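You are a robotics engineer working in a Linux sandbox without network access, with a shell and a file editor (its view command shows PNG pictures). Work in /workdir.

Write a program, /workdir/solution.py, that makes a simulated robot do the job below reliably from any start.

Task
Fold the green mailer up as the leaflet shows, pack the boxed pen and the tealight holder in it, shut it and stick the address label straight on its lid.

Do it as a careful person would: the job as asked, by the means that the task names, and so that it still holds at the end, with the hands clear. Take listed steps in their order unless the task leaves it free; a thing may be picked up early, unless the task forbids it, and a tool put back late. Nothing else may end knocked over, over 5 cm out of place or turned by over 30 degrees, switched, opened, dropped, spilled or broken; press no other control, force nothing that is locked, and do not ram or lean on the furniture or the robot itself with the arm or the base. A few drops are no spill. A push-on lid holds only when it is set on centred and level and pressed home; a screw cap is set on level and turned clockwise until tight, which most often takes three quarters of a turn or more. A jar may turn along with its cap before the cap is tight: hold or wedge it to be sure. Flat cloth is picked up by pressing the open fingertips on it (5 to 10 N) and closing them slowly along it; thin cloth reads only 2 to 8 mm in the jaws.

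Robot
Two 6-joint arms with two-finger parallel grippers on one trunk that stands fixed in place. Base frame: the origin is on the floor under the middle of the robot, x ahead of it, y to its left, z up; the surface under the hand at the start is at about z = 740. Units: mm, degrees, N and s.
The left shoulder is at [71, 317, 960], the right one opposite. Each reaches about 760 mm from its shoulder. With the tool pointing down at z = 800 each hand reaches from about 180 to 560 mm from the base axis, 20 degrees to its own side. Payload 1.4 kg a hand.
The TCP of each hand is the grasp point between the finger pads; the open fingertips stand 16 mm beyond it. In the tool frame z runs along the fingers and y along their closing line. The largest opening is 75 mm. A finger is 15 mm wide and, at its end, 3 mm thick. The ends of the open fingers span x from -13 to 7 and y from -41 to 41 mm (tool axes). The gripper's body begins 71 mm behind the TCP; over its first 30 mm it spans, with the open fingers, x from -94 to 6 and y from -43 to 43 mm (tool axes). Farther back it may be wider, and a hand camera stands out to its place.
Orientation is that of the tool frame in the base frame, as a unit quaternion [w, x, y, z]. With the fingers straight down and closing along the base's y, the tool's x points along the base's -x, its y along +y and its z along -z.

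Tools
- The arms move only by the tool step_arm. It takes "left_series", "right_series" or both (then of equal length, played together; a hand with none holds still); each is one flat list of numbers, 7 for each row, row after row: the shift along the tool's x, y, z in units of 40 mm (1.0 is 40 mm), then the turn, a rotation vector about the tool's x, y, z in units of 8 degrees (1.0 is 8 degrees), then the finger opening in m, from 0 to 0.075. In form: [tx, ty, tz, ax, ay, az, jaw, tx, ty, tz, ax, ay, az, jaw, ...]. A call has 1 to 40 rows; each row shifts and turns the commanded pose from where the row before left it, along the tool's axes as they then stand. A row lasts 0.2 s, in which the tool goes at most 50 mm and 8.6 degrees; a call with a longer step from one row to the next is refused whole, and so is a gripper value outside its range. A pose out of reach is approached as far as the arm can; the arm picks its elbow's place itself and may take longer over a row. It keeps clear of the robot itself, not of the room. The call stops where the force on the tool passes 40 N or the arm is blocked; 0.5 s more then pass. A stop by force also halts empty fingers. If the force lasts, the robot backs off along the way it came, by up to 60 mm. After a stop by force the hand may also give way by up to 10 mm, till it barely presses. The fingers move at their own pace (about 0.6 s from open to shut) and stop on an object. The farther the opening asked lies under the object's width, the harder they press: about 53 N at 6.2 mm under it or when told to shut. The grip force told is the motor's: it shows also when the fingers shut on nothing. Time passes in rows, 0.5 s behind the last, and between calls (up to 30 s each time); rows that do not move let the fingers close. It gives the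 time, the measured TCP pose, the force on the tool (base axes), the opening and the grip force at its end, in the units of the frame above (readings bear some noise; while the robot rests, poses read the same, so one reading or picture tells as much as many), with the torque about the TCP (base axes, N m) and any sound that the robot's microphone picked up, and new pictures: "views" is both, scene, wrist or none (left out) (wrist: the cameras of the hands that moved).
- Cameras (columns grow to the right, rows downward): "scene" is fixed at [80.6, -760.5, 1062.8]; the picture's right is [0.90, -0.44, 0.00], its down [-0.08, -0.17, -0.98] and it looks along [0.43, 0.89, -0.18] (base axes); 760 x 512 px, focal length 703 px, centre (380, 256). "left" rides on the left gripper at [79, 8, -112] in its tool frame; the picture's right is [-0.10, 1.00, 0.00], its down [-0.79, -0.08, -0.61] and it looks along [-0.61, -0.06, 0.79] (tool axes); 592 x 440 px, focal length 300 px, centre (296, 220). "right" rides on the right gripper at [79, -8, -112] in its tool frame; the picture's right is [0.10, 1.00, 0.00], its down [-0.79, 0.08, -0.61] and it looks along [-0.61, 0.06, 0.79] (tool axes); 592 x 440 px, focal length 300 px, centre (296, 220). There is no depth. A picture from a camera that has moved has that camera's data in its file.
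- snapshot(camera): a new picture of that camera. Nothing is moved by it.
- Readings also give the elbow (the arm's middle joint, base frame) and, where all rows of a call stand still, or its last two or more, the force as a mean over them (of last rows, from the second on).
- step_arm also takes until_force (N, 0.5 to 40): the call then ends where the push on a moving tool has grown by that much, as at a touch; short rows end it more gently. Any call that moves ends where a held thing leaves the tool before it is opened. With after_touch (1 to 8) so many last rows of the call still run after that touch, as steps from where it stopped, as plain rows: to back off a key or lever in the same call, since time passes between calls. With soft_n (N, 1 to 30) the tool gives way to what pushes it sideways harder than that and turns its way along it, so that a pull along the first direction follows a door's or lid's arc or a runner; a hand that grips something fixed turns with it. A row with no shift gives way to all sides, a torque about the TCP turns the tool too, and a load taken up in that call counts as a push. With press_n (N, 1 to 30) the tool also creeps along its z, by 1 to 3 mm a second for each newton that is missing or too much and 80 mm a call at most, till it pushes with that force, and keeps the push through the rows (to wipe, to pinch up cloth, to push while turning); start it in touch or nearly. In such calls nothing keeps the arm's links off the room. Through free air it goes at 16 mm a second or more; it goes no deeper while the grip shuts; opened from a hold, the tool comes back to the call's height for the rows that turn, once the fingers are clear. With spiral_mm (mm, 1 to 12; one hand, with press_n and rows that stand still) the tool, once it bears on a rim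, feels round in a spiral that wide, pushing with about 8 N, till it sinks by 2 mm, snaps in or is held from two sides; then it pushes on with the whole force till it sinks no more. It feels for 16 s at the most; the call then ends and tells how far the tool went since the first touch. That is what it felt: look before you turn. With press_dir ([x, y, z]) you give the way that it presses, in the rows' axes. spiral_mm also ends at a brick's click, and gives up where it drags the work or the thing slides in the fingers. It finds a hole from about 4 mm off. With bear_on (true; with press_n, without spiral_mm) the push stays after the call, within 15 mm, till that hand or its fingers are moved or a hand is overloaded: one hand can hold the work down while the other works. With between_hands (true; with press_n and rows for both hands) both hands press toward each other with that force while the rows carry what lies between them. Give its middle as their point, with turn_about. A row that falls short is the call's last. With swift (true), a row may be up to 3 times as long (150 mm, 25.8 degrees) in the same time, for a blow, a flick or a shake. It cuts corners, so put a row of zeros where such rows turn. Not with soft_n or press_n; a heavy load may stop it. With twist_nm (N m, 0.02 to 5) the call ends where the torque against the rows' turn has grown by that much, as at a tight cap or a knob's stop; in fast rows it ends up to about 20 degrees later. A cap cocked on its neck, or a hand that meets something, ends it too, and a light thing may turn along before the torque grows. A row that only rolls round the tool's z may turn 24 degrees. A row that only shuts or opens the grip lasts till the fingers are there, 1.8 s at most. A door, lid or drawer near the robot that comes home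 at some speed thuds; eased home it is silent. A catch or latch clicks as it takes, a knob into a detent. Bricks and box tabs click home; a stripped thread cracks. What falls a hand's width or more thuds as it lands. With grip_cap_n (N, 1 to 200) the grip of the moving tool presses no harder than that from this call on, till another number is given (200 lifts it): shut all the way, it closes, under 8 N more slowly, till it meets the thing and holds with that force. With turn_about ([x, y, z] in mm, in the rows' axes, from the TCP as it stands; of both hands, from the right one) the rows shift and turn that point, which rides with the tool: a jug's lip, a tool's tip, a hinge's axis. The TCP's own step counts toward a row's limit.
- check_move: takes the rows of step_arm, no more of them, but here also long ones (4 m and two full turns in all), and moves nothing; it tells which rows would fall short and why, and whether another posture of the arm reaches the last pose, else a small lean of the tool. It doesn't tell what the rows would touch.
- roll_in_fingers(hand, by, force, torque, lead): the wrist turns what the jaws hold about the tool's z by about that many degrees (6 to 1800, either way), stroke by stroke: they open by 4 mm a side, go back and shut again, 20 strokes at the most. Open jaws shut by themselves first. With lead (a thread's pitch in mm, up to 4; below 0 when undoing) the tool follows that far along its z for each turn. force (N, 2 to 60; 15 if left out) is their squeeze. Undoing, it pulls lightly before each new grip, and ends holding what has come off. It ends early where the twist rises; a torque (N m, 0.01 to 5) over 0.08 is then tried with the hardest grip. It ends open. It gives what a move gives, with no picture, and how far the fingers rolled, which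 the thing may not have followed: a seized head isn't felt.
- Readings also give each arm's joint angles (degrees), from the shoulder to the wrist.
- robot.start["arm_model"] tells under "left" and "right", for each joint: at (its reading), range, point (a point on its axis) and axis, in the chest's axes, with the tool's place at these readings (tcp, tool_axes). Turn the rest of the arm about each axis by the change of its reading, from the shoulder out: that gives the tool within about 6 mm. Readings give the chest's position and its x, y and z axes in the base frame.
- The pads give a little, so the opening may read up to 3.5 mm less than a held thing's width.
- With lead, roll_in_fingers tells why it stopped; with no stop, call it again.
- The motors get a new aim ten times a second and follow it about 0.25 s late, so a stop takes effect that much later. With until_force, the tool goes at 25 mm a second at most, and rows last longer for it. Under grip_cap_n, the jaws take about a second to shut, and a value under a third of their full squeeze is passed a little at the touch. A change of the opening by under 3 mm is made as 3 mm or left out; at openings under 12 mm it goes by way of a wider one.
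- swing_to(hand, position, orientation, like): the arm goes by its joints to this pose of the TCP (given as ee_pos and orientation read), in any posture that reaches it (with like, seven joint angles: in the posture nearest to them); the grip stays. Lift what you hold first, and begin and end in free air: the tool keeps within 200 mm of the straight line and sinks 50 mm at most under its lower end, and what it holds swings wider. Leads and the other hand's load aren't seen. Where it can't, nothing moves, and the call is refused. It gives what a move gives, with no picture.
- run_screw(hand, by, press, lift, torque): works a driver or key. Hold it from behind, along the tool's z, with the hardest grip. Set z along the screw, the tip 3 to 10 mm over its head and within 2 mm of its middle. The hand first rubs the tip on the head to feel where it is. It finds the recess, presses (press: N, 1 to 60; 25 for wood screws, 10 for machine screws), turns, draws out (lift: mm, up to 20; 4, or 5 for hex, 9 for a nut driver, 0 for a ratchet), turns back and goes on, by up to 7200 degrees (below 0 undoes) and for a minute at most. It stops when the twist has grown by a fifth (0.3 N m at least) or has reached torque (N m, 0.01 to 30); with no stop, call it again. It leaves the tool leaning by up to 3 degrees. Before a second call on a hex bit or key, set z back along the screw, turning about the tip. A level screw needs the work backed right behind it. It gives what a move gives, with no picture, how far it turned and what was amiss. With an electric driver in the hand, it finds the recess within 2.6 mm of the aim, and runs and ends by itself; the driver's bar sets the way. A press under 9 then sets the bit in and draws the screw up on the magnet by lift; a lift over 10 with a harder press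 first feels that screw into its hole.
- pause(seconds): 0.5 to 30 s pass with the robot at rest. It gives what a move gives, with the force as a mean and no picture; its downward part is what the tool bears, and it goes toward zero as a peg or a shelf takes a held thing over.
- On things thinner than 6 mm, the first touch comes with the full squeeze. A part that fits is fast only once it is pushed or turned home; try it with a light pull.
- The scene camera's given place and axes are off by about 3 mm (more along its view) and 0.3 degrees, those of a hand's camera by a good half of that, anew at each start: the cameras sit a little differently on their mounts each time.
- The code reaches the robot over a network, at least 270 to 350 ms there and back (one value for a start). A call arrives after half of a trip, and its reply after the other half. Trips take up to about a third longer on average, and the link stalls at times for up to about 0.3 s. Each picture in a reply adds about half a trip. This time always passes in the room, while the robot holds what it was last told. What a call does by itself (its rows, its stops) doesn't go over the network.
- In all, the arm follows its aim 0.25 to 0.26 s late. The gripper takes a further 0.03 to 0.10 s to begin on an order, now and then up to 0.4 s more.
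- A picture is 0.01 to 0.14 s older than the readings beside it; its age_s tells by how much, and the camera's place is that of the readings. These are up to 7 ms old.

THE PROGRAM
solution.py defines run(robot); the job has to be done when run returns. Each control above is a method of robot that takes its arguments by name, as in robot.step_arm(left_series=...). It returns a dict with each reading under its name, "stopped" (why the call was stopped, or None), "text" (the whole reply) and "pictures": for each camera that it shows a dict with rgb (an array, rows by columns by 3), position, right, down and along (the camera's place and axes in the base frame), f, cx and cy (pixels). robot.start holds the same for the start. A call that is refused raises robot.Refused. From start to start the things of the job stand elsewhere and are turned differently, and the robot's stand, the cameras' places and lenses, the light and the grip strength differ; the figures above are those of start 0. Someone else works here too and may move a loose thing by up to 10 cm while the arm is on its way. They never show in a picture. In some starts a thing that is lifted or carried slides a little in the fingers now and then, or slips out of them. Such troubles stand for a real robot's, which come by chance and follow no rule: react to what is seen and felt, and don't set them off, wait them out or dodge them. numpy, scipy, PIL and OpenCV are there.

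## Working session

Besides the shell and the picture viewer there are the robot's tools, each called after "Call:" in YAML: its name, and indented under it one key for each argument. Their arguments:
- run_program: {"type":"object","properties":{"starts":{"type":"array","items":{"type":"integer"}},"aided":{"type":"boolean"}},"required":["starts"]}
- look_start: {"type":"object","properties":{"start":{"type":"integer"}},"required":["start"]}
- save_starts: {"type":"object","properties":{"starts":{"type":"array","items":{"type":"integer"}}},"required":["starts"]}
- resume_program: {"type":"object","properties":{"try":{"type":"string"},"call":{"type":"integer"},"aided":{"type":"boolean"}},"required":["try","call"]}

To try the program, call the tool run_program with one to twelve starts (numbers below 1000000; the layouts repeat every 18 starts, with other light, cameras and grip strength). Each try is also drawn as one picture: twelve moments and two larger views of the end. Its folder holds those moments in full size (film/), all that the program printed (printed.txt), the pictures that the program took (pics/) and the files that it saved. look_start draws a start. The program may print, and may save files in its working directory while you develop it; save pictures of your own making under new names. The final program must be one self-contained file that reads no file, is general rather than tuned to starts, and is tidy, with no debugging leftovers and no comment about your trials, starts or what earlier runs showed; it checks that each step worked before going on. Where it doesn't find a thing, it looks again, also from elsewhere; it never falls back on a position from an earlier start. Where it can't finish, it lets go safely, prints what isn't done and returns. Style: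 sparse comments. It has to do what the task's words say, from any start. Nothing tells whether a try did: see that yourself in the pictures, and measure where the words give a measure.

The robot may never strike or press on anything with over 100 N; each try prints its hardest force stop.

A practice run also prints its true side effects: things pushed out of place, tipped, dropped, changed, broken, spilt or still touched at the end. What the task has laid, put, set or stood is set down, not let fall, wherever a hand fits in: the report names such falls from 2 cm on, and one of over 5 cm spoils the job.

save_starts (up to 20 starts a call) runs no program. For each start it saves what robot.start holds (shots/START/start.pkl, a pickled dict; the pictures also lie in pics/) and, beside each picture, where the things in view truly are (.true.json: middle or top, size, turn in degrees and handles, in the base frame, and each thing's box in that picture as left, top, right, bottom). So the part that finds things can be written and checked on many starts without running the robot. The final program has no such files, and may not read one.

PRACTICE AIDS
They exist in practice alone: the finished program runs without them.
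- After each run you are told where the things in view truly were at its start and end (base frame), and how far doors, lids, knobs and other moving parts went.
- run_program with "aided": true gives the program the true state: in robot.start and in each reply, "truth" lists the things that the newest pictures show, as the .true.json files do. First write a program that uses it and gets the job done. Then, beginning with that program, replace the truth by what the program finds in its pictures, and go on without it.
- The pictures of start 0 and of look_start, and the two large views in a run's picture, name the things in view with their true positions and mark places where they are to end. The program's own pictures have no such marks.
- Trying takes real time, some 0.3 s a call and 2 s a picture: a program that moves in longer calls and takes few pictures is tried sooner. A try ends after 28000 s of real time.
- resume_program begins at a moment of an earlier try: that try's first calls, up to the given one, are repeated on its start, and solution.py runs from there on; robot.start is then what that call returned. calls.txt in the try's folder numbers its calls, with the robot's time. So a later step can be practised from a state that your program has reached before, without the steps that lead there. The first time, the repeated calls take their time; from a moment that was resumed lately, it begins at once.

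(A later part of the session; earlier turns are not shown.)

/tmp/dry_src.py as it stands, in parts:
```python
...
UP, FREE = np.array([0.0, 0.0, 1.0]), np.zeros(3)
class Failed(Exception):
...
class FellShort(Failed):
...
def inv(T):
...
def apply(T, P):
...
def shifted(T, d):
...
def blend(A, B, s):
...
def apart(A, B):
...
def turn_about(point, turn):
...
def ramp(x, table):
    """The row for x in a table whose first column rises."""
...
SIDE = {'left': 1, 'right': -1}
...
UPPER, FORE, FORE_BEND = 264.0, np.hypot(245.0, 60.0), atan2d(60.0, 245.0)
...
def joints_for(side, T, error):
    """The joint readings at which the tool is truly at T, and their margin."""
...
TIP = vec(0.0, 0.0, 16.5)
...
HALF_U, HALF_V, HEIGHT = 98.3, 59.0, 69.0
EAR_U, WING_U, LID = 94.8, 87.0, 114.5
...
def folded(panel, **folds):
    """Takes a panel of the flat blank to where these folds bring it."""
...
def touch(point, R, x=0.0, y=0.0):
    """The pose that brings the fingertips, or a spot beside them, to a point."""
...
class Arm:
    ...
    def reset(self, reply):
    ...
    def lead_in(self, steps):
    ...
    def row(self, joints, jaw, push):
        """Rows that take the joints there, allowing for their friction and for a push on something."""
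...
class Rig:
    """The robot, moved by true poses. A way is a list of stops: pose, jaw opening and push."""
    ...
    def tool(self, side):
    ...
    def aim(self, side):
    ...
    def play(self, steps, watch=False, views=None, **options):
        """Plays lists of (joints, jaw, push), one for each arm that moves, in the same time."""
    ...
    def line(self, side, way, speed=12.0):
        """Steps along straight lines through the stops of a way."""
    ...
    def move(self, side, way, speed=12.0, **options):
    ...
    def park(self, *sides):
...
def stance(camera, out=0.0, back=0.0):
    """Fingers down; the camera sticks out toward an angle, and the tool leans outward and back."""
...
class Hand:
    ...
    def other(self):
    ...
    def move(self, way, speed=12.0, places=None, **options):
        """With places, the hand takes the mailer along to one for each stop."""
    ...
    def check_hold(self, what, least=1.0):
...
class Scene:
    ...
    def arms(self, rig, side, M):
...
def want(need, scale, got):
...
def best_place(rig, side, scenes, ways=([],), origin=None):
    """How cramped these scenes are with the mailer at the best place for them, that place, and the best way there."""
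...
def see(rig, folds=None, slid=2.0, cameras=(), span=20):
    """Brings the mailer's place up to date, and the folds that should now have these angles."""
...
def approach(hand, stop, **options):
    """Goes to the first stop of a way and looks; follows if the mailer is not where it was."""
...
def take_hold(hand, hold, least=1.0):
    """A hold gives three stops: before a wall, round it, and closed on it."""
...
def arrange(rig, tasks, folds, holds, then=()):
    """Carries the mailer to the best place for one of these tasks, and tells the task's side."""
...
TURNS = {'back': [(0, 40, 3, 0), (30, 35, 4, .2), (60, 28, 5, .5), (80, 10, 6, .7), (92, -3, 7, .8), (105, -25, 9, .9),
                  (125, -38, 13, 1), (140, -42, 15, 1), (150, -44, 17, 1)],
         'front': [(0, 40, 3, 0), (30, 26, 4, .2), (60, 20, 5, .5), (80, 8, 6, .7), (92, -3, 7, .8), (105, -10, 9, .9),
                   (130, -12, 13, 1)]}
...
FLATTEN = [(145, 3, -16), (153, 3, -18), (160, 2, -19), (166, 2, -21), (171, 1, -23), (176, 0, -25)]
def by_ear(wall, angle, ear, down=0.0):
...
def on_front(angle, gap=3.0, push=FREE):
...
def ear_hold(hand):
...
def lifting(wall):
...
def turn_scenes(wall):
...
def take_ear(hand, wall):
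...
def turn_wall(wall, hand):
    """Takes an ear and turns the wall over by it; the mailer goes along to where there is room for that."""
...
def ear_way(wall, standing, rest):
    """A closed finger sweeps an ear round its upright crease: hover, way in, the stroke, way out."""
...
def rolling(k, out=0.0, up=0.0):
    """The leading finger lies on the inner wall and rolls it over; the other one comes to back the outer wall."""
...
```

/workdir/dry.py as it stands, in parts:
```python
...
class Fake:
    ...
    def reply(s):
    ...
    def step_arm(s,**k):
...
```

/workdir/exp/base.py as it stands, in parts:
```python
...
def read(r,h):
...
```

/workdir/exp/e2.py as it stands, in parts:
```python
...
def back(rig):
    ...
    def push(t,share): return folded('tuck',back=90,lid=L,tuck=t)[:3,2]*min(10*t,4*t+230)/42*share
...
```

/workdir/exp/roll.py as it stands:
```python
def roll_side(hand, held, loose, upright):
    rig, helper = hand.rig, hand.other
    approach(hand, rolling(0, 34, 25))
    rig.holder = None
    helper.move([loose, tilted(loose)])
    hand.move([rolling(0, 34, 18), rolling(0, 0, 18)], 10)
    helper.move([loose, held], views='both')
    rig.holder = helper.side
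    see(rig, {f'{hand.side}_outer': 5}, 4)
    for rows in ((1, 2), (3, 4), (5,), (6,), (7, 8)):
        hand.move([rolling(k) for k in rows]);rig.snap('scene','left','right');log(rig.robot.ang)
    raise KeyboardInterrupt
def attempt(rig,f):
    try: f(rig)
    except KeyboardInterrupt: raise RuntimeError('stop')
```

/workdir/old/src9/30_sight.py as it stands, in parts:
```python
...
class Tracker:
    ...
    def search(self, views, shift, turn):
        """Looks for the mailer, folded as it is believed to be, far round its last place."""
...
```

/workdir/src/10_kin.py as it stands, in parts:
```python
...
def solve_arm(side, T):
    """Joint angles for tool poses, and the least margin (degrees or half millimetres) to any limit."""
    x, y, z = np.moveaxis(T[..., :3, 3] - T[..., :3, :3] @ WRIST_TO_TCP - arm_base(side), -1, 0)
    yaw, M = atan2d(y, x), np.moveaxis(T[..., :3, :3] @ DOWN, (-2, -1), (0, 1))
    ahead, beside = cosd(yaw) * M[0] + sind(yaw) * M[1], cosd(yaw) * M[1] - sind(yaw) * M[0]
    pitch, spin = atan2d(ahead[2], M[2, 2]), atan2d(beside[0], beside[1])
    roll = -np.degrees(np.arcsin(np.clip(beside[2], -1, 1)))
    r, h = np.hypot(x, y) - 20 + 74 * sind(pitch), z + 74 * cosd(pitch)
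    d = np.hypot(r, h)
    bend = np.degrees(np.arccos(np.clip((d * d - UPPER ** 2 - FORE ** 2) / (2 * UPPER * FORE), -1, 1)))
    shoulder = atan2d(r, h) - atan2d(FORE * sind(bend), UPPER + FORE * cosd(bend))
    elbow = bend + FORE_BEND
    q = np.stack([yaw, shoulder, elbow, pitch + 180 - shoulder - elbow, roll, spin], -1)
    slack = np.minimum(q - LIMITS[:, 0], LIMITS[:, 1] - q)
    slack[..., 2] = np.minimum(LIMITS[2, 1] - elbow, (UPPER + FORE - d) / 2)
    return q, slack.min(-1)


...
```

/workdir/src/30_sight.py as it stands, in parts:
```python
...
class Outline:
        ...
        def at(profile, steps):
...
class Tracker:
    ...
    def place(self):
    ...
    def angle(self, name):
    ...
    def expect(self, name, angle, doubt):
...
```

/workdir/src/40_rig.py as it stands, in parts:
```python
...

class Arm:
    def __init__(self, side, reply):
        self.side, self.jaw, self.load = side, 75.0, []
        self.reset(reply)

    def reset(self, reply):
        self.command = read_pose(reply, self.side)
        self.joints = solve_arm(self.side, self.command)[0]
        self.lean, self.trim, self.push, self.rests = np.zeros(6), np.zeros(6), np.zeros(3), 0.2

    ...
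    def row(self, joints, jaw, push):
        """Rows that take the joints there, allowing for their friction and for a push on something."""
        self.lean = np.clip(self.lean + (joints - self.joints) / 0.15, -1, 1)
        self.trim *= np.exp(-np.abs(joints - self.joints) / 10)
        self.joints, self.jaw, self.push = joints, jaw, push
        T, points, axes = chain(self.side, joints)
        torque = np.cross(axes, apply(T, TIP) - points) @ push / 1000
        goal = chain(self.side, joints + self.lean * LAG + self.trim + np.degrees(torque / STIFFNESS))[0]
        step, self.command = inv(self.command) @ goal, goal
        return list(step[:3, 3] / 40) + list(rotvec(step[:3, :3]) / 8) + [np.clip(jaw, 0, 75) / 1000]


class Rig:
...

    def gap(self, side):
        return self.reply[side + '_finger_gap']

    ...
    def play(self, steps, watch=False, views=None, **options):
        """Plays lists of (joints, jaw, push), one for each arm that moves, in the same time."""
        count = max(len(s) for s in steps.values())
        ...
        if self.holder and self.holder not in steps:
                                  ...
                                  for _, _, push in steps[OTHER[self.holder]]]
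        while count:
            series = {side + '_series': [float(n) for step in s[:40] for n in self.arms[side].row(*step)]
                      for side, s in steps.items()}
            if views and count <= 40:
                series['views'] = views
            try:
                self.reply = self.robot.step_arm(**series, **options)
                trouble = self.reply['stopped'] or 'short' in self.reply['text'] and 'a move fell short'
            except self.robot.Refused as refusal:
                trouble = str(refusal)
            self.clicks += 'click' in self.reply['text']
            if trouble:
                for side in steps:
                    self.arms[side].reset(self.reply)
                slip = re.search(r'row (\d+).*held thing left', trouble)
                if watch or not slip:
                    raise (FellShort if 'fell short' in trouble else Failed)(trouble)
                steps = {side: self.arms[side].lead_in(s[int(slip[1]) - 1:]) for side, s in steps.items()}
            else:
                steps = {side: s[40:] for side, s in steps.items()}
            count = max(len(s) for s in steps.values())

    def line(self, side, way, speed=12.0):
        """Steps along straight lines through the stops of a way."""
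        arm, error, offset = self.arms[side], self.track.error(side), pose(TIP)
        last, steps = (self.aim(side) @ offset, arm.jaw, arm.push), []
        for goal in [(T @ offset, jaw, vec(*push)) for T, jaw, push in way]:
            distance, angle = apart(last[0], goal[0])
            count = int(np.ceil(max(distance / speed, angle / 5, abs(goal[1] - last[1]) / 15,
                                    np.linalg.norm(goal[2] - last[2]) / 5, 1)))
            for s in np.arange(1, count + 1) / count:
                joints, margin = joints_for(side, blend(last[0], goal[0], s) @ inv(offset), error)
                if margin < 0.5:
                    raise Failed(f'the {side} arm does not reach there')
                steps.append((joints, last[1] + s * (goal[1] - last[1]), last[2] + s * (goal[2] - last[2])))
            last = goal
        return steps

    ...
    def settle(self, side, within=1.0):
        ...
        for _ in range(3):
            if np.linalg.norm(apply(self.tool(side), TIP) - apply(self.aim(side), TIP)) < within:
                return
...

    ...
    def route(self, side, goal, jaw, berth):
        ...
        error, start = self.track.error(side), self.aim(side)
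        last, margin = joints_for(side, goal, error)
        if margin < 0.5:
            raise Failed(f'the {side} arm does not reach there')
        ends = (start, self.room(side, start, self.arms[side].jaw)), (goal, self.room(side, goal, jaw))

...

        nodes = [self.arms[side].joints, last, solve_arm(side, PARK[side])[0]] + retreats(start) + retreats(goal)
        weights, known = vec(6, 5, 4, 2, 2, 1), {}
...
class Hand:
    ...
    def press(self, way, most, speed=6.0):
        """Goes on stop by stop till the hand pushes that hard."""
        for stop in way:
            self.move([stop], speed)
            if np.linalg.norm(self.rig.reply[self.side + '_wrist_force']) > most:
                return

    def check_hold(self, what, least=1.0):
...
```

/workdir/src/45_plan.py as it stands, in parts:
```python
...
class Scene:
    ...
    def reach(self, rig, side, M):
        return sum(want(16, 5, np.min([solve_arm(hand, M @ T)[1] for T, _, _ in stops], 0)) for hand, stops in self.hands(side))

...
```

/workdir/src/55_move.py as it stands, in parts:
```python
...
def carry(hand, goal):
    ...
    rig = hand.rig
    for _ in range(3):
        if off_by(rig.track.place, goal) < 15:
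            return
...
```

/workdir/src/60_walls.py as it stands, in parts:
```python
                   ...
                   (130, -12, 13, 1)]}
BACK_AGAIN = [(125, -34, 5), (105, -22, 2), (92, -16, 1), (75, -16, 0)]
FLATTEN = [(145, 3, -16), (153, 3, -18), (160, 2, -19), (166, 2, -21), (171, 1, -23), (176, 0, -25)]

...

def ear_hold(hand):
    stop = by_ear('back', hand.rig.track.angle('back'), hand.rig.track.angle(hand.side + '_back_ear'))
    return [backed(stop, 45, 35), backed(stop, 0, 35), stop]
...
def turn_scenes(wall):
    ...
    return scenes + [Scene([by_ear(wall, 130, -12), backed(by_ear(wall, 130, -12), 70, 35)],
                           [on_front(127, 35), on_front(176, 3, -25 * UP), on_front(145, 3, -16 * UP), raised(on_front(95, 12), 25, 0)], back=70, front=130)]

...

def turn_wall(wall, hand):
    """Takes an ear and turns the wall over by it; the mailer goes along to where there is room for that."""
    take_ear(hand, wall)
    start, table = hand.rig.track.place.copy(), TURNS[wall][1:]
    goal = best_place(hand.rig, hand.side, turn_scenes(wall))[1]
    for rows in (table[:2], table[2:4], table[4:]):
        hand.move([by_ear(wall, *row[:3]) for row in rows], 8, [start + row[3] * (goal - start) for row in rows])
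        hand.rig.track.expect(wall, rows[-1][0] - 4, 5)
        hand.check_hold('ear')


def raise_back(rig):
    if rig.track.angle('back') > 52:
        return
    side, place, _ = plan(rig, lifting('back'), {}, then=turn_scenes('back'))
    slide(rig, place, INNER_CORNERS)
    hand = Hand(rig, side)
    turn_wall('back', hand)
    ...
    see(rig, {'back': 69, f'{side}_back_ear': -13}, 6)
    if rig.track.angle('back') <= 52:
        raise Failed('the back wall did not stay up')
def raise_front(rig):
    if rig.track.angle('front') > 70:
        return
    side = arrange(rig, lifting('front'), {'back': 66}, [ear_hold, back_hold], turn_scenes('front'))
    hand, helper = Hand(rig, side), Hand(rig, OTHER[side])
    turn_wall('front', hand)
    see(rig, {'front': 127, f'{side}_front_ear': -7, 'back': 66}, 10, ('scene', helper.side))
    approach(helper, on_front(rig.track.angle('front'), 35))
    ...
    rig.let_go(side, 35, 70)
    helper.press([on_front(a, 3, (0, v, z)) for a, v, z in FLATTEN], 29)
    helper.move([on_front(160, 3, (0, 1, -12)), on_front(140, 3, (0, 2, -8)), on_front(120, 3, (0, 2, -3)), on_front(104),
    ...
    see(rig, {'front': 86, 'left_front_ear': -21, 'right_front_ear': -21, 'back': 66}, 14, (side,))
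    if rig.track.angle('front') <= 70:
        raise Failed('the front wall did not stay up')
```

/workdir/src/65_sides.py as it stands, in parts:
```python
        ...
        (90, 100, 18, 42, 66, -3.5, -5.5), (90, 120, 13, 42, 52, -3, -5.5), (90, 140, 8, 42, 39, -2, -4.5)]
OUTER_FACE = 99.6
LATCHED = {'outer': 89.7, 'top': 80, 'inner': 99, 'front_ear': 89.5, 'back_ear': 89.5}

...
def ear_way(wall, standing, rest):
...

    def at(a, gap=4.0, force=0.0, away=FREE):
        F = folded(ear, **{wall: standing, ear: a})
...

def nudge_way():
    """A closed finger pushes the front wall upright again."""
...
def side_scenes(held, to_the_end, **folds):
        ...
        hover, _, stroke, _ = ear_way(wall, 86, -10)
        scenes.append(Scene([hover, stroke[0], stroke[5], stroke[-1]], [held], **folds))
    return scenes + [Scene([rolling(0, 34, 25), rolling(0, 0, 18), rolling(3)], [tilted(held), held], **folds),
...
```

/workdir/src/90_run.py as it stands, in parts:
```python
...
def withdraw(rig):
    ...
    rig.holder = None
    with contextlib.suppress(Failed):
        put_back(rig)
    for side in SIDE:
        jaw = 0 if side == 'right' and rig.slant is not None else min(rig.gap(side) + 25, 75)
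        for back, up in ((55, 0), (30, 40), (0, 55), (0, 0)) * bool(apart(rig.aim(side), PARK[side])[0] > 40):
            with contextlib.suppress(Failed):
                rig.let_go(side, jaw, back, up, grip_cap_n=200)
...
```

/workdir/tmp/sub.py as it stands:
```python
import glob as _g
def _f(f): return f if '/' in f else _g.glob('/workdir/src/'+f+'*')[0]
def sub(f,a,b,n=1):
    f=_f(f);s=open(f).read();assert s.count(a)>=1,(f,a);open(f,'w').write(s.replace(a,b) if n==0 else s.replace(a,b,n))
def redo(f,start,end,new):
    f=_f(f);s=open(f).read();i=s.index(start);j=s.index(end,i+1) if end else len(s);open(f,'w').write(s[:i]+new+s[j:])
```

```bash
cd /workdir && cp -r src old/src_ctx_n4
python3 - <<'E'
exec(open('tmp/sub.py').read())
sub('10_',"(UPPER + FORE - d) / 2)","(UPPER + FORE - d) / 2 - 3)")
sub('40_',"""class Arm:
""","""def eased(side, T, error):
    \"\"\"The joint readings for a pose; at the end of its reach the hand leans a little about its fingertips.\"\"\"
    for turns in [[FREE]] + [size * np.vstack([np.eye(3), -np.eye(3)]) for size in (2, 4, 6, 9, 12)]:
        joints, margin = max((joints_for(side, T @ turn_about(TIP, turn), error) for turn in turns), key=lambda option: option[1])
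        if margin > 0:
            return joints
    raise Failed(f'the {side} arm does not reach there')


class Arm:
""")
sub('40_',"""        step, self.command = inv(self.command) @ goal, goal
""","""        goal = blend(self.command, goal, 1 / max(1, *np.divide(apart(self.command, goal), (49, 8.4))))
        step, self.command = inv(self.command) @ goal, goal
""")
redo('40_',"        while count:\n","    def line(",'''        while count:
            before = [copy.copy(arm.__dict__) for arm in self.arms.values()]
            series = {side + '_series': [float(n) for step in s[:40] for n in self.arms[side].row(*step)]
                      for side, s in steps.items()}
            if views and count <= 40:
                series['views'] = views
            try:
                self.reply = self.robot.step_arm(**series, **options)
            except self.robot.Refused as refusal:
                for arm, state in zip(self.arms.values(), before):
                    arm.__dict__ = state
                raise Failed(str(refusal))
            self.clicks += 'click' in self.reply['text']
            if self.reply['stopped']:
                # A stop takes both commands back to the measured poses, also that of a hand that only holds.
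                for side, arm in self.arms.items():
                    if arm.push.any():
                        steps.setdefault(side, [(arm.joints, arm.jaw, arm.push)] * count)
                    arm.reset(self.reply)
                slip = re.search(r'row (\\d+).*held thing left', self.reply['stopped'])
                if watch or not slip:
                    raise Failed(self.reply['stopped'])
                steps = {side: self.arms[side].lead_in(s[int(slip[1]) - 1:]) for side, s in steps.items()}
            elif 'short' in self.reply['text']:
                for side in steps:
                    self.arms[side].reset(self.reply)
                raise FellShort('a move fell short')
            else:
                steps = {side: s[40:] for side, s in steps.items()}
            count = max(len(s) for s in steps.values())

''')
sub('40_',"        self.trim *= np.exp(-np.abs(joints - self.joints) / 10)","        self.trim = self.trim * np.exp(-np.abs(joints - self.joints) / 10)")
sub('40_',"""                joints, margin = joints_for(side, blend(last[0], goal[0], s) @ inv(offset), error)
                if margin < 0.5:
                    raise Failed(f'the {side} arm does not reach there')
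""","""                joints = eased(side, blend(last[0], goal[0], s) @ inv(offset), error)
""")
sub('40_',"""        last, margin = joints_for(side, goal, error)
        if margin < 0.5:
            raise Failed(f'the {side} arm does not reach there')
""","")
sub('40_',"nodes = [self.arms[side].joints, last, solve_arm","nodes = [self.arms[side].joints, eased(side, goal, error), solve_arm")
sub('40_',"""        for stop in way:
            self.move([stop], speed)
            if np.linalg.norm(self.rig.reply[self.side + '_wrist_force']) > most:
                return
""","""        with contextlib.suppress(Failed):
            for stop in way:
                self.move([stop], speed)
                if np.linalg.norm(self.rig.reply[self.side + '_wrist_force']) > most:
                    return
""")
sub('40_',"""    def gap(self, side):
""","""    def miss(self, side):
        return np.linalg.norm(apply(self.tool(side), TIP) - apply(self.aim(side), TIP))

    def gap(self, side):
""")
sub('40_',"if np.linalg.norm(apply(self.tool(side), TIP) - apply(self.aim(side), TIP)) < within:","if self.miss(side) < within:")
sub('45_',"want(16, 5, np.min([solve_arm","want(13, 4.5, np.min([solve_arm")

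# walls
sub('60_',"FLATTEN = [(145, 3, -16), (153, 3, -18), (160, 2, -19), (166, 2, -21), (171, 1, -23), (176, 0, -25)]","FLATTEN = [(145, 3, -16), (153, 3, -18), (160, 2, -19), (166, 2, -21), (171, 1, -23)]")
sub('60_',"""def ear_hold(hand):
    stop = by_ear('back', hand.rig.track.angle('back'), hand.rig.track.angle(hand.side + '_back_ear'))""","""def ear_hold(hand, wall='back'):
    stop = by_ear(wall, hand.rig.track.angle(wall), hand.rig.track.angle(f'{hand.side}_{wall}_ear'))""")
sub('60_',"on_front(176, 3, -25 * UP)","on_front(171, 3, -24 * UP)")
redo('60_',"def turn_wall(","def raise_back",'''def turn_wall(wall, hand):
    """Takes an ear and turns the wall over by it; the mailer goes along to where there is room for that."""
    standing = hand.rig.track.angle(wall)
    if standing > STANDS:
        hand.rig.park(hand.other.side)
        take_hold(hand, functools.partial(ear_hold, wall=wall))
    else:
        take_ear(hand, wall)
    start, table = hand.rig.track.place.copy(), [row for row in TURNS[wall][1:] if row[0] > standing or standing <= STANDS]
    goal = best_place(hand.rig, hand.side, turn_scenes(wall))[1]
    for rows in filter(None, (table[:2], table[2:4], table[4:])):
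        hand.move([by_ear(wall, *row[:3]) for row in rows], 8, [start + row[3] * (goal - start) for row in rows])
        hand.rig.track.expect(wall, rows[-1][0] - 3, 2.5)
        hand.check_hold('ear')


''')
sub('60_',"BACK_AGAIN = ","STANDS = 52\nBACK_AGAIN = ")
sub('60_',"angle('back') > 52","angle('back') > STANDS")
sub('60_',"angle('back') <= 52","angle('back') <= STANDS")
sub('60_',"""    if rig.track.angle('front') > 70:
        return
    side = arrange(rig, lifting('front'), {'back': 66}, [ear_hold, back_hold], turn_scenes('front'))
""","""    standing = rig.track.angle('front')
    if standing > 80:
        return
    tasks = lifting('front') if standing <= STANDS else [(side, turn_scenes('front')) for side in SIDE]
    side = arrange(rig, tasks, {'back': 66, 'front': standing}, [ear_hold, back_hold], turn_scenes('front'))
""")
sub('60_',"see(rig, {'front': 127, f'{side}_front_ear': -7, 'back': 66}, 10,","rig.track.expect(f'{side}_front_ear', -9, 3)\n    see(rig, {f'{helper.side}_front_ear': -3, 'back': 66}, 10,")
sub('60_',"for a, v, z in FLATTEN], 29)","for a, v, z in FLATTEN], 31)")
sub('60_',"if rig.track.angle('front') <= 70:","if rig.track.angle('front') <= 80:")

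# ears
redo('65_',"    def at(a, gap=4.0, force=0.0, away=FREE):","def nudge_way",'''    def at(a, gap=4.0, force=0.0, away=0.0):
        F = folded(ear, **{wall: standing, ear: a})
        point = apply(F, (EAR_U + 42 + 25 * away, s * (HALF_V + 19), -gap)) + UP * 60 * away
        return touch(point, stance(-170, *ramp(a, EAR_LEANS[wall]))), 0, F[:3, 2] * force

    stroke = [at(a, 4, 0.088 * np.clip(a - rest, 0, 0.4 * (a - min(rest, 0)) + 9))
              for a in (rest, *range(-75, 151, 15), 158) if a == rest or a > rest + 8]
    return at(rest, 20, 0, 1), at(rest, 20), stroke, [at(120), at(95), at(70), (shifted(at(60, 12)[0], (35, 0, 60)), 0, FREE)]


''')
sub('65_',"OUTER_FACE = 99.6\n","""# Angle of an ear, lean of the tool outward and to the back.
EAR_LEANS = {'back': [(-80, 5, 25), (-10, 36, 0), (90, 36, -10), (160, 36, -22)],
             'front': [(-80, 5, -30), (-10, 36, -12), (90, 36, -3), (160, 36, 16)]}
OUTER_FACE = 99.6
""")
redo('65_',"        for _ in range(3):\n            if rig.track.angle(ear) > 66:","def roll_side",'''        for tries in range(4):
            if rig.track.angle(ear) > 66:
                break
            if tries == 3:
                raise Failed('an ear does not stay in')
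            approach(hand, ear_way(wall, rig.track.angle(wall), rig.track.angle(ear))[0])
            _, way_in, stroke, way_out = ear_way(wall, rig.track.angle(wall), rig.track.angle(ear))
            hand.move([way_in])
            hand.move(stroke)
            hand.move(way_out, 16, views='both')
            rig.track.expect(wall, 84, 6)
            see(rig, {ear: 84}, 3, span=60)


''')
sub('65_',"""        hand.move([rolling(k) for k in rows])
""","""        hand.move([rolling(k) for k in rows])
        if rig.miss(hand.side) > 36:
            hand.move([rolling(k, 10) for k in range(rows[0] - 1, 2, -1)] + [rolling(3, 45, 25)])
            raise Failed(f'the {hand.side} wall does not roll over')
""")
sub('65_',"stroke[0], stroke[5], stroke[-1]","stroke[0], stroke[6], stroke[-1]")
E
sed -n 1,140p src/30_sight.py
```

```text
# ---------------------------------------------------------------- pictures


class View:
    """A picture with the pose T of its camera."""

    def __init__(self, name, picture):
        self.name, self.f = name, picture['f']
        self.centre = vec(picture['cx'], picture['cy']) - 0.5
        axes = np.c_[picture['right'], picture['down'], picture['along']]
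        self.given = self.T = pose(picture['position'], Rotation.from_matrix(axes).as_matrix())
        self.raw, self.clear = picture['rgb'], np.ones(picture['rgb'].shape[:2], np.float32)

    @property
    def rgb(self):
        return cv2.GaussianBlur(self.raw.astype(np.float32), (0, 0), 0.7)

    def hues(self):
        """Green over red, the same as a share, and green over blue as a share."""
        r, g, b = cv2.split(self.rgb)
        return g - r, (g - r) / (g + r + 20), (g - b) / (g + b + 20)

    def pixel(self, P, T=None):
        Q = apply(inv(self.T if T is None else T), P)
        return np.where(Q[..., 2:] > 15, Q[..., :2] / np.maximum(Q[..., 2:], 1) * self.f + self.centre, -1e4)

    def ray(self, px):
        px = (np.asarray(px, float) - self.centre) / self.f
        return np.concatenate([px, np.ones(px.shape[:-1] + (1,))], -1) @ self.T[:3, :3].T

    def onto(self, px, z):
        ray, eye = self.ray(px), self.T[:3, 3]
        return eye + ray * (z - eye[2]) / np.minimum(ray[..., 2:], -1e-3)

    def hide(self, parts, mask):
        """Marks where these are in the way."""
        for part in parts:
            Q = apply(inv(self.T), part[:, :3])
            ahead = Q[:, 2] > part[:, 3] + 12
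            if ahead.sum() < 2:
                continue
            ring = np.array([(cosd(a), sind(a)) for a in range(0, 360, 45)])
            spread = (part[ahead, 3] + 2.5)[:, None, None] * ring
            px = (Q[ahead, None, :2] + spread) / Q[ahead, None, 2:] * self.f + self.centre
            cv2.fillConvexPoly(mask, cv2.convexHull(np.int32(np.clip(px.reshape(-1, 2), -5000, 5000))), 0.0)


def sample(image, px, blank=0.0):
    flat = np.float32(px).reshape(-1, 2)
    rows = np.zeros((-(-len(flat) // 1024) * 1024 or 1024, 2), np.float32)
    rows[:len(flat)] = flat
    out = cv2.remap(image, rows.reshape(-1, 1024, 2), None, cv2.INTER_LINEAR, borderValue=(blank,) * 3)
    return out.reshape((-1,) + image.shape[2:])[:len(flat)].reshape(np.shape(px)[:-1] + image.shape[2:])


def across(view, P, along, T=None):
    """Where edge points show, and the picture's unit normal to the edge there."""
    px = view.pixel(P, T)
    t = view.pixel(P + along, T) - px
    return px, np.c_[t[:, 1], -t[:, 0]] / np.maximum(np.linalg.norm(t, axis=1), 1e-9)[:, None]


def nearest_peak(response, offsets, valid):
    """In each row, the place of the strong valid peak that lies nearest to the middle."""
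    left, mid, right = response[:, :-2], response[:, 1:-1], response[:, 2:]
    peak = valid[:, 1:-1] & (mid >= left) & (mid > right)
    peak &= mid > 0.5 * np.where(peak, mid, 0).max(1, keepdims=True)
    k = np.where(peak, np.abs(offsets[1:-1]), np.inf).argmin(1)
    rows = np.arange(len(k))
    a, b, c = left[rows, k], mid[rows, k], right[rows, k]
    shift = np.clip(0.5 * (a - c) / np.minimum(a - 2 * b + c, -1e-6), -1, 1)
    return offsets[1:-1][k] + shift * (offsets[1] - offsets[0]), peak.any(1)


FINGER_OUTLINE = np.array([(-29.1, 0.8, -12.6), (-19.1, 0.1, -0.7), (-6.9, 0, 12.4), (-4.2, -0.1, 14.1),
                           (4.9, 0.2, 15.1), (6.2, 2.4, 14.2), (5.9, 7.5, -12.2), (6.3, 22.2, -48.1)])


def camera_mount(view, mount, jaw):
    """The camera's pose in the tool frame, from the outline of the open fingers."""
    P, along = [], []
    for sign in (1, -1):
        line = (FINGER_OUTLINE + vec(0, jaw / 2, 0)) * vec(1, sign, 1)
        for a, b in zip(line[:-1], line[1:]):
            count = int(max(3, np.linalg.norm(b - a) / 2.5))
            P += [a + (b - a) * t for t in (np.arange(count) + 0.5) / count]
            along += [unit(b - a) * sign] * count
    P, along, light, x = np.array(P), np.array(along), view.rgb.mean(-1), np.zeros(6)

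    def placed(x):
        return mount @ pose(x[:3], rot(x[3:]))

    for reach in (10, 4, 2, 2):
        px, n = across(view, P, along, placed(x))
        t = np.arange(-reach - 1.5, reach + 1.6, 0.5)
        profile = sample(light, px[:, None] + t[:, None] * n[:, None])
        rise = profile[:, 4:] - profile[:, :-4]
        shift, ok = nearest_peak(rise, t[2:-2], rise > 12)
        seen = px + shift[:, None] * n
        x = least_squares(lambda x: np.r_[2 * ((view.pixel(P, placed(x)) - seen) * n).sum(1)[ok], x[:3] / 1.5,
                                          x[3:] / 0.2], x, loss='soft_l1').x
    return placed(x)


# ---------------------------------------------------------------- tracking the mailer

ERRORS = {'left': slice(0, 24), 'right': slice(24, 48), 'scene': slice(48, 54)}
PLACE, ANGLES = slice(54, 57), slice(57, 73)


class Outline:
    """The edges of the card that a view should show: steps from green to anything else, and cut edges on green."""

    def __init__(self, view, frames):
        F, eye = np.array(frames)[RIM_PANEL], view.T[:3, 3]
        P = on_panels(frames, RIM[:, :3], RIM_PANEL)
        out, face = np.einsum('nij,nj->ni', F[:, :3, :3], RIM[:, 3:6]), F[:, :3, 2]
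        face = face * np.sign(((eye - P) * face).sum(1))[:, None]
        keep = sample(view.screened, view.pixel(P)) > 0.99
        P, out, face, cut, panel = P[keep], out[keep], face[keep], RIM[keep, 6] > 0, RIM_PANEL[keep]
        edge, along = P + face * CARD / 2, np.cross(out, face)
        px, n = across(view, edge, along)
        n *= np.sign(((view.pixel(edge + out) - px) * n).sum(1))[:, None]
        width = ((view.pixel(edge - face * CARD) - px) * n).sum(1)
        far = np.linalg.norm(edge - eye, axis=1)
        seen = (1 - card_hit(frames, eye, edge)) * far < 2

        def green_at(offset):
            return np.isfinite(card_hit(frames, eye, eye + view.ray(px + offset[:, None] * n)))

        inner, outer = green_at(np.full(len(px), -3.0)), green_at(np.maximum(width, 0) + 3)
        step = seen & inner & ~outer & ~green_at(np.full(len(px), 1.5))
        line = seen & inner & outer & cut & (width > 1.0)
        keep = step | line
        self.P, self.n, self.line = np.where(line[:, None], P, edge)[keep], n[keep], line[keep]
        self.width, self.panel, self.scale = width[keep], panel[keep], view.f / far[keep]
        self.view, self.frames, self.px = view, frames, view.pixel(self.P)

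    def slopes(self):
```

```bash
cd /workdir && sed -n 140,310p src/30_sight.py
```

```text
    def slopes(self):
        """How far the edges move in the picture with the camera's pose; and with the mailer's place, folds and tilt."""
        T, rad = self.view.T, np.pi / 180
        Q = apply(inv(T), self.P)
        g = np.c_[self.n, -(self.n * Q[:, :2]).sum(1) / Q[:, 2]] * self.view.f / Q[:, 2:]
        w = g @ T[:3, :3].T
        turn = np.cross(self.P - self.frames[0][:3, 3], w) * rad
        folds = [np.cross(self.P - apply(F, panel.pivot), w) @ (F[:3, :3] @ panel.axis)
                 for F, panel in zip(self.frames[1:], PANELS[1:])]
        folds = np.transpose(folds) * CARRIES[self.panel, 1:] * rad
        return np.c_[-g, np.cross(g, Q) * rad], np.c_[w[:, :2], turn[:, 2], folds, w[:, 2], turn[:, :2]]

    def measure(self, reach):
        """How many pixels from its place each edge is seen, and whether it is seen."""
        view, most = self.view, np.ceil(np.max(reach, initial=2))
        t = np.arange(-most - 4.5, most + 4.6, 0.5)
        px = self.px[:, None] + t[:, None] * self.n[:, None]
        excess, green, clear = (sample(image, px) for image in (*view.hues[:2], view.screened))

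        def at(profile, steps):
            return profile[:, 8 + steps:len(t) - 8 + steps]

        near = (np.abs(t[8:-8]) <= np.reshape(reach, (-1, 1))) & (at(clear, -6) > 0.99) & (at(clear, 6) > 0.99)
        fall = at(excess, -2) - at(excess, 2)
        step = nearest_peak(fall, t[8:-8], near & (at(green, -6) > 0.08) & (at(green, 5) < 0.04) & (fall > 5))
        wide = (self.width > 4)[:, None]
        rims = np.where(wide, np.minimum(at(excess, -8), at(excess, 8)), np.minimum(at(excess, -6), at(excess, 6)))
        dip = rims - (at(excess, -1) + at(excess, 1)) / 2
        line = nearest_peak(dip, t[8:-8], near & (rims > 9) & (dip > 0.45 * rims))
        return np.where(self.line, line[0], step[0]), np.where(self.line, line[1], step[1])


def merit(found, line):
    return np.where(found, 1.0, np.where(line, -0.3, -0.7)).sum()


class Tracker:
    """Kalman filter over the errors of both arms and of the scene camera, the mailer's place and its folds."""

    def __init__(self):
        self.x = np.zeros(73)
        self.P = np.diag(np.r_[ERROR_SPREAD, ERROR_SPREAD, 3, 3, 6, 0.3, 0.3, 0.3, 100, 100, 30, np.full(16, 0.3)] ** 2)
        self.mount, self.cameras, self.base, self.share, self.score = {}, [], np.eye(4), 0.0, 0.0
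        self.fixed = np.zeros(len(FOLDS), bool)

    @property
    def place(self):
        return self.x[PLACE]

    @property
    def M(self):
        return lying(self.place)

    @property
    def folds(self):
        return dict(zip(FOLDS, self.x[ANGLES]))

    def error(self, side):
        return self.x[ERRORS[side]]

    def angle(self, name):
        return self.x[ANGLES][FOLDS.index(name)]

    def frames(self):
        return panel_frames(self.M, self.x[ANGLES])

    def expect(self, name, angle, doubt):
        k = ANGLES.start + FOLDS.index(name)
        self.P[k, :] = self.P[:, k] = 0
        self.x[k], self.P[k, k] = angle, doubt ** 2

    def fix(self, folds):
        for name, angle in folds.items():
            self.expect(name, angle, 0.8)
        self.fixed |= np.isin(FOLDS, list(folds))

    def loosen(self, shift, turn, folds=0.0):
        self.P[54:, 54:] += np.diag(np.r_[shift, shift, turn, np.where(self.fixed, 0.1, 1) * folds] ** 2)

    def camera(self, view, x=None):
        e = (self.x if x is None else x)[ERRORS[view.name]]
        if view.name == 'scene':
            return view.given @ pose(e[:3], rot(e[3:]))
        return true_pose(view.name, view.joints, e) @ self.mount[view.name]

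    def linearised(self, views):
        """The poses of the cameras; how the mailer's state and they change with the filter's, and their own spread."""
        cameras, H = [self.camera(view) for view in views], np.zeros((22 + 6 * len(views), 73))
        H[:19, 54:], spread = np.eye(19), [np.full(19, 0.02), vec(0.8, 0.5, 0.5)]
        for rows, view, T in zip(H[22:].reshape(-1, 6, 73), views, cameras):
            for k in range(73)[ERRORS[view.name]]:
                D = inv(T) @ self.camera(view, self.x + 0.01 * np.eye(73)[k])
                rows[:, k] = np.r_[D[:3, 3], rotvec(D[:3, :3])] / 0.01
            spread.append(np.repeat([0.5, 0.12], 3) * (0.2 if view.name == 'scene' else 1.0))
        return cameras, H, np.concatenate(spread)

    def after(self, views):
        """The filter as it is with these pictures taken in; share and score tell how well they agree with it."""
        cameras, H, spread = self.linearised(views)
        S = H @ self.P @ H.T + np.diag(spread ** 2)
        prior, y, new = np.linalg.inv(S), np.zeros(len(S)), copy.deepcopy(self)
        for most in (44, 28, 18, 10, 6, 3, 2, 2):
            new.base = pose((0, 0, y[19])) @ lying(self.place + y[:3])
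            new.base[:3, :3] = rot((*y[20:22], 0)) @ new.base[:3, :3]
            frames, rows = panel_frames(new.base, self.x[ANGLES] + y[3:19]), []
            for k, (view, T, dT) in enumerate(zip(views, cameras, y[22:].reshape(-1, 6))):
                view.T = T @ pose(dT[:3], rot(dT[3:]))
                edges = Outline(view, frames)
                J = np.zeros((len(edges.P), len(y)))
                J[:, 22 + 6 * k:28 + 6 * k], J[:, :22] = edges.slopes()
                reach = np.clip(3 * np.sqrt((J @ S * J).sum(1)), 2, np.maximum(2, most * np.minimum(edges.scale / 2, 1)))
                rows.append((J, *edges.measure(reach), reach, edges.scale, edges.line))
            J, miss, found, reach, scale, line = (np.concatenate(column) for column in zip(*rows))
            step, noise = np.zeros(len(y)), 0.5 + scale * np.where(line, 1.5, 1.0)
            for _ in range(4):
                weight = found / (1 + ((miss - J @ step) / (0.3 + reach / 3)) ** 2) / noise ** 2
                A = prior + (J.T * weight) @ J
                step = np.linalg.solve(A, J.T @ (weight * miss) - prior @ y)
            y += step
        good = found & (np.abs(miss - J @ step) < 0.8 + 0.6 * scale)
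        new.score = merit(good, line) - y @ prior @ y / 2
        new.share, new.cameras = (good & ~line).sum() / ((~line).sum() + 10), [view.T for view in views]
        if new.share > 0.35:
            gain = self.P @ H.T @ prior
            new.x += gain @ y
            new.P -= gain @ (S - np.linalg.inv(A)) @ gain.T
            new.P = (new.P + new.P.T) / 2
        return new

    def scan(self, views, name, angles):
        """Of these angles for a fold, the one that the pictures bear out best."""
        def score(angle):
            frames, total = panel_frames(self.base, np.where(np.array(FOLDS) == name, angle, self.x[ANGLES])), 0.0
            for view, T in zip(views, self.cameras):
                view.T = T
                edges = Outline(view, frames)
                total += merit(edges.measure(1.5 + edges.scale * (1 + 3 * CARRIES[edges.panel, INDEX[name]]))[1], edges.line)
            return total

        return max(angles, key=score)

    def searched(self, views, shift, turn):
        """The filter with the mailer, folded as it is believed to be, sought far round its last place."""
        frames = panel_frames(np.eye(4), self.x[ANGLES])
        inner, outer = (on_panels(frames, RIM[:, :3] + d * RIM[:, 3:6], RIM_PANEL) for d in (-9, 12))
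        place, tests = self.place.copy(), []
        for view in views:
            view.T = self.camera(view)
            _, green, yellow = view.hues
            card, wood = (green > 0.08) & (yellow > 0.03), (green < -0.05) & (yellow > 0.09)
            free = np.isinf(card_hit(frames, apply(inv(self.M), view.T[:3, 3]), outer))
            tests.append((view, cv2.GaussianBlur((np.float32(card) - 0.7 * wood) * view.clear, (0, 0), 1.5),
                          np.vstack([inner[::5], outer[free][::3]]),
                          np.r_[np.ones(len(inner[::5])), -np.ones(len(outer[free][::3]))]))
        for reach, step, swing, notch in ((shift, 12, turn, 5), (12, 3, 6, 1.5)):
            offsets = np.c_[grid(*[np.arange(-reach, reach + 1, step)] * 2)]
            offsets, best = np.c_[offsets, np.zeros(len(offsets))], (-np.inf, place)
            for yaw in np.arange(-swing, swing + 0.1, notch):
                M = lying(place + vec(0, 0, yaw))
                score = sum(sample(image, view.pixel(apply(M, P) + offsets[:, None])) @ sign
                            for view, image, P, sign in tests)
                if score.max() > best[0]:
                    best = score.max(), place + offsets[score.argmax()] + vec(0, 0, yaw)
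            place = best[1]
        new = copy.deepcopy(self)
        new.P[PLACE, :] = new.P[:, PLACE] = 0
        new.x[PLACE] = place
        new.loosen(12, 4)
        return new
```

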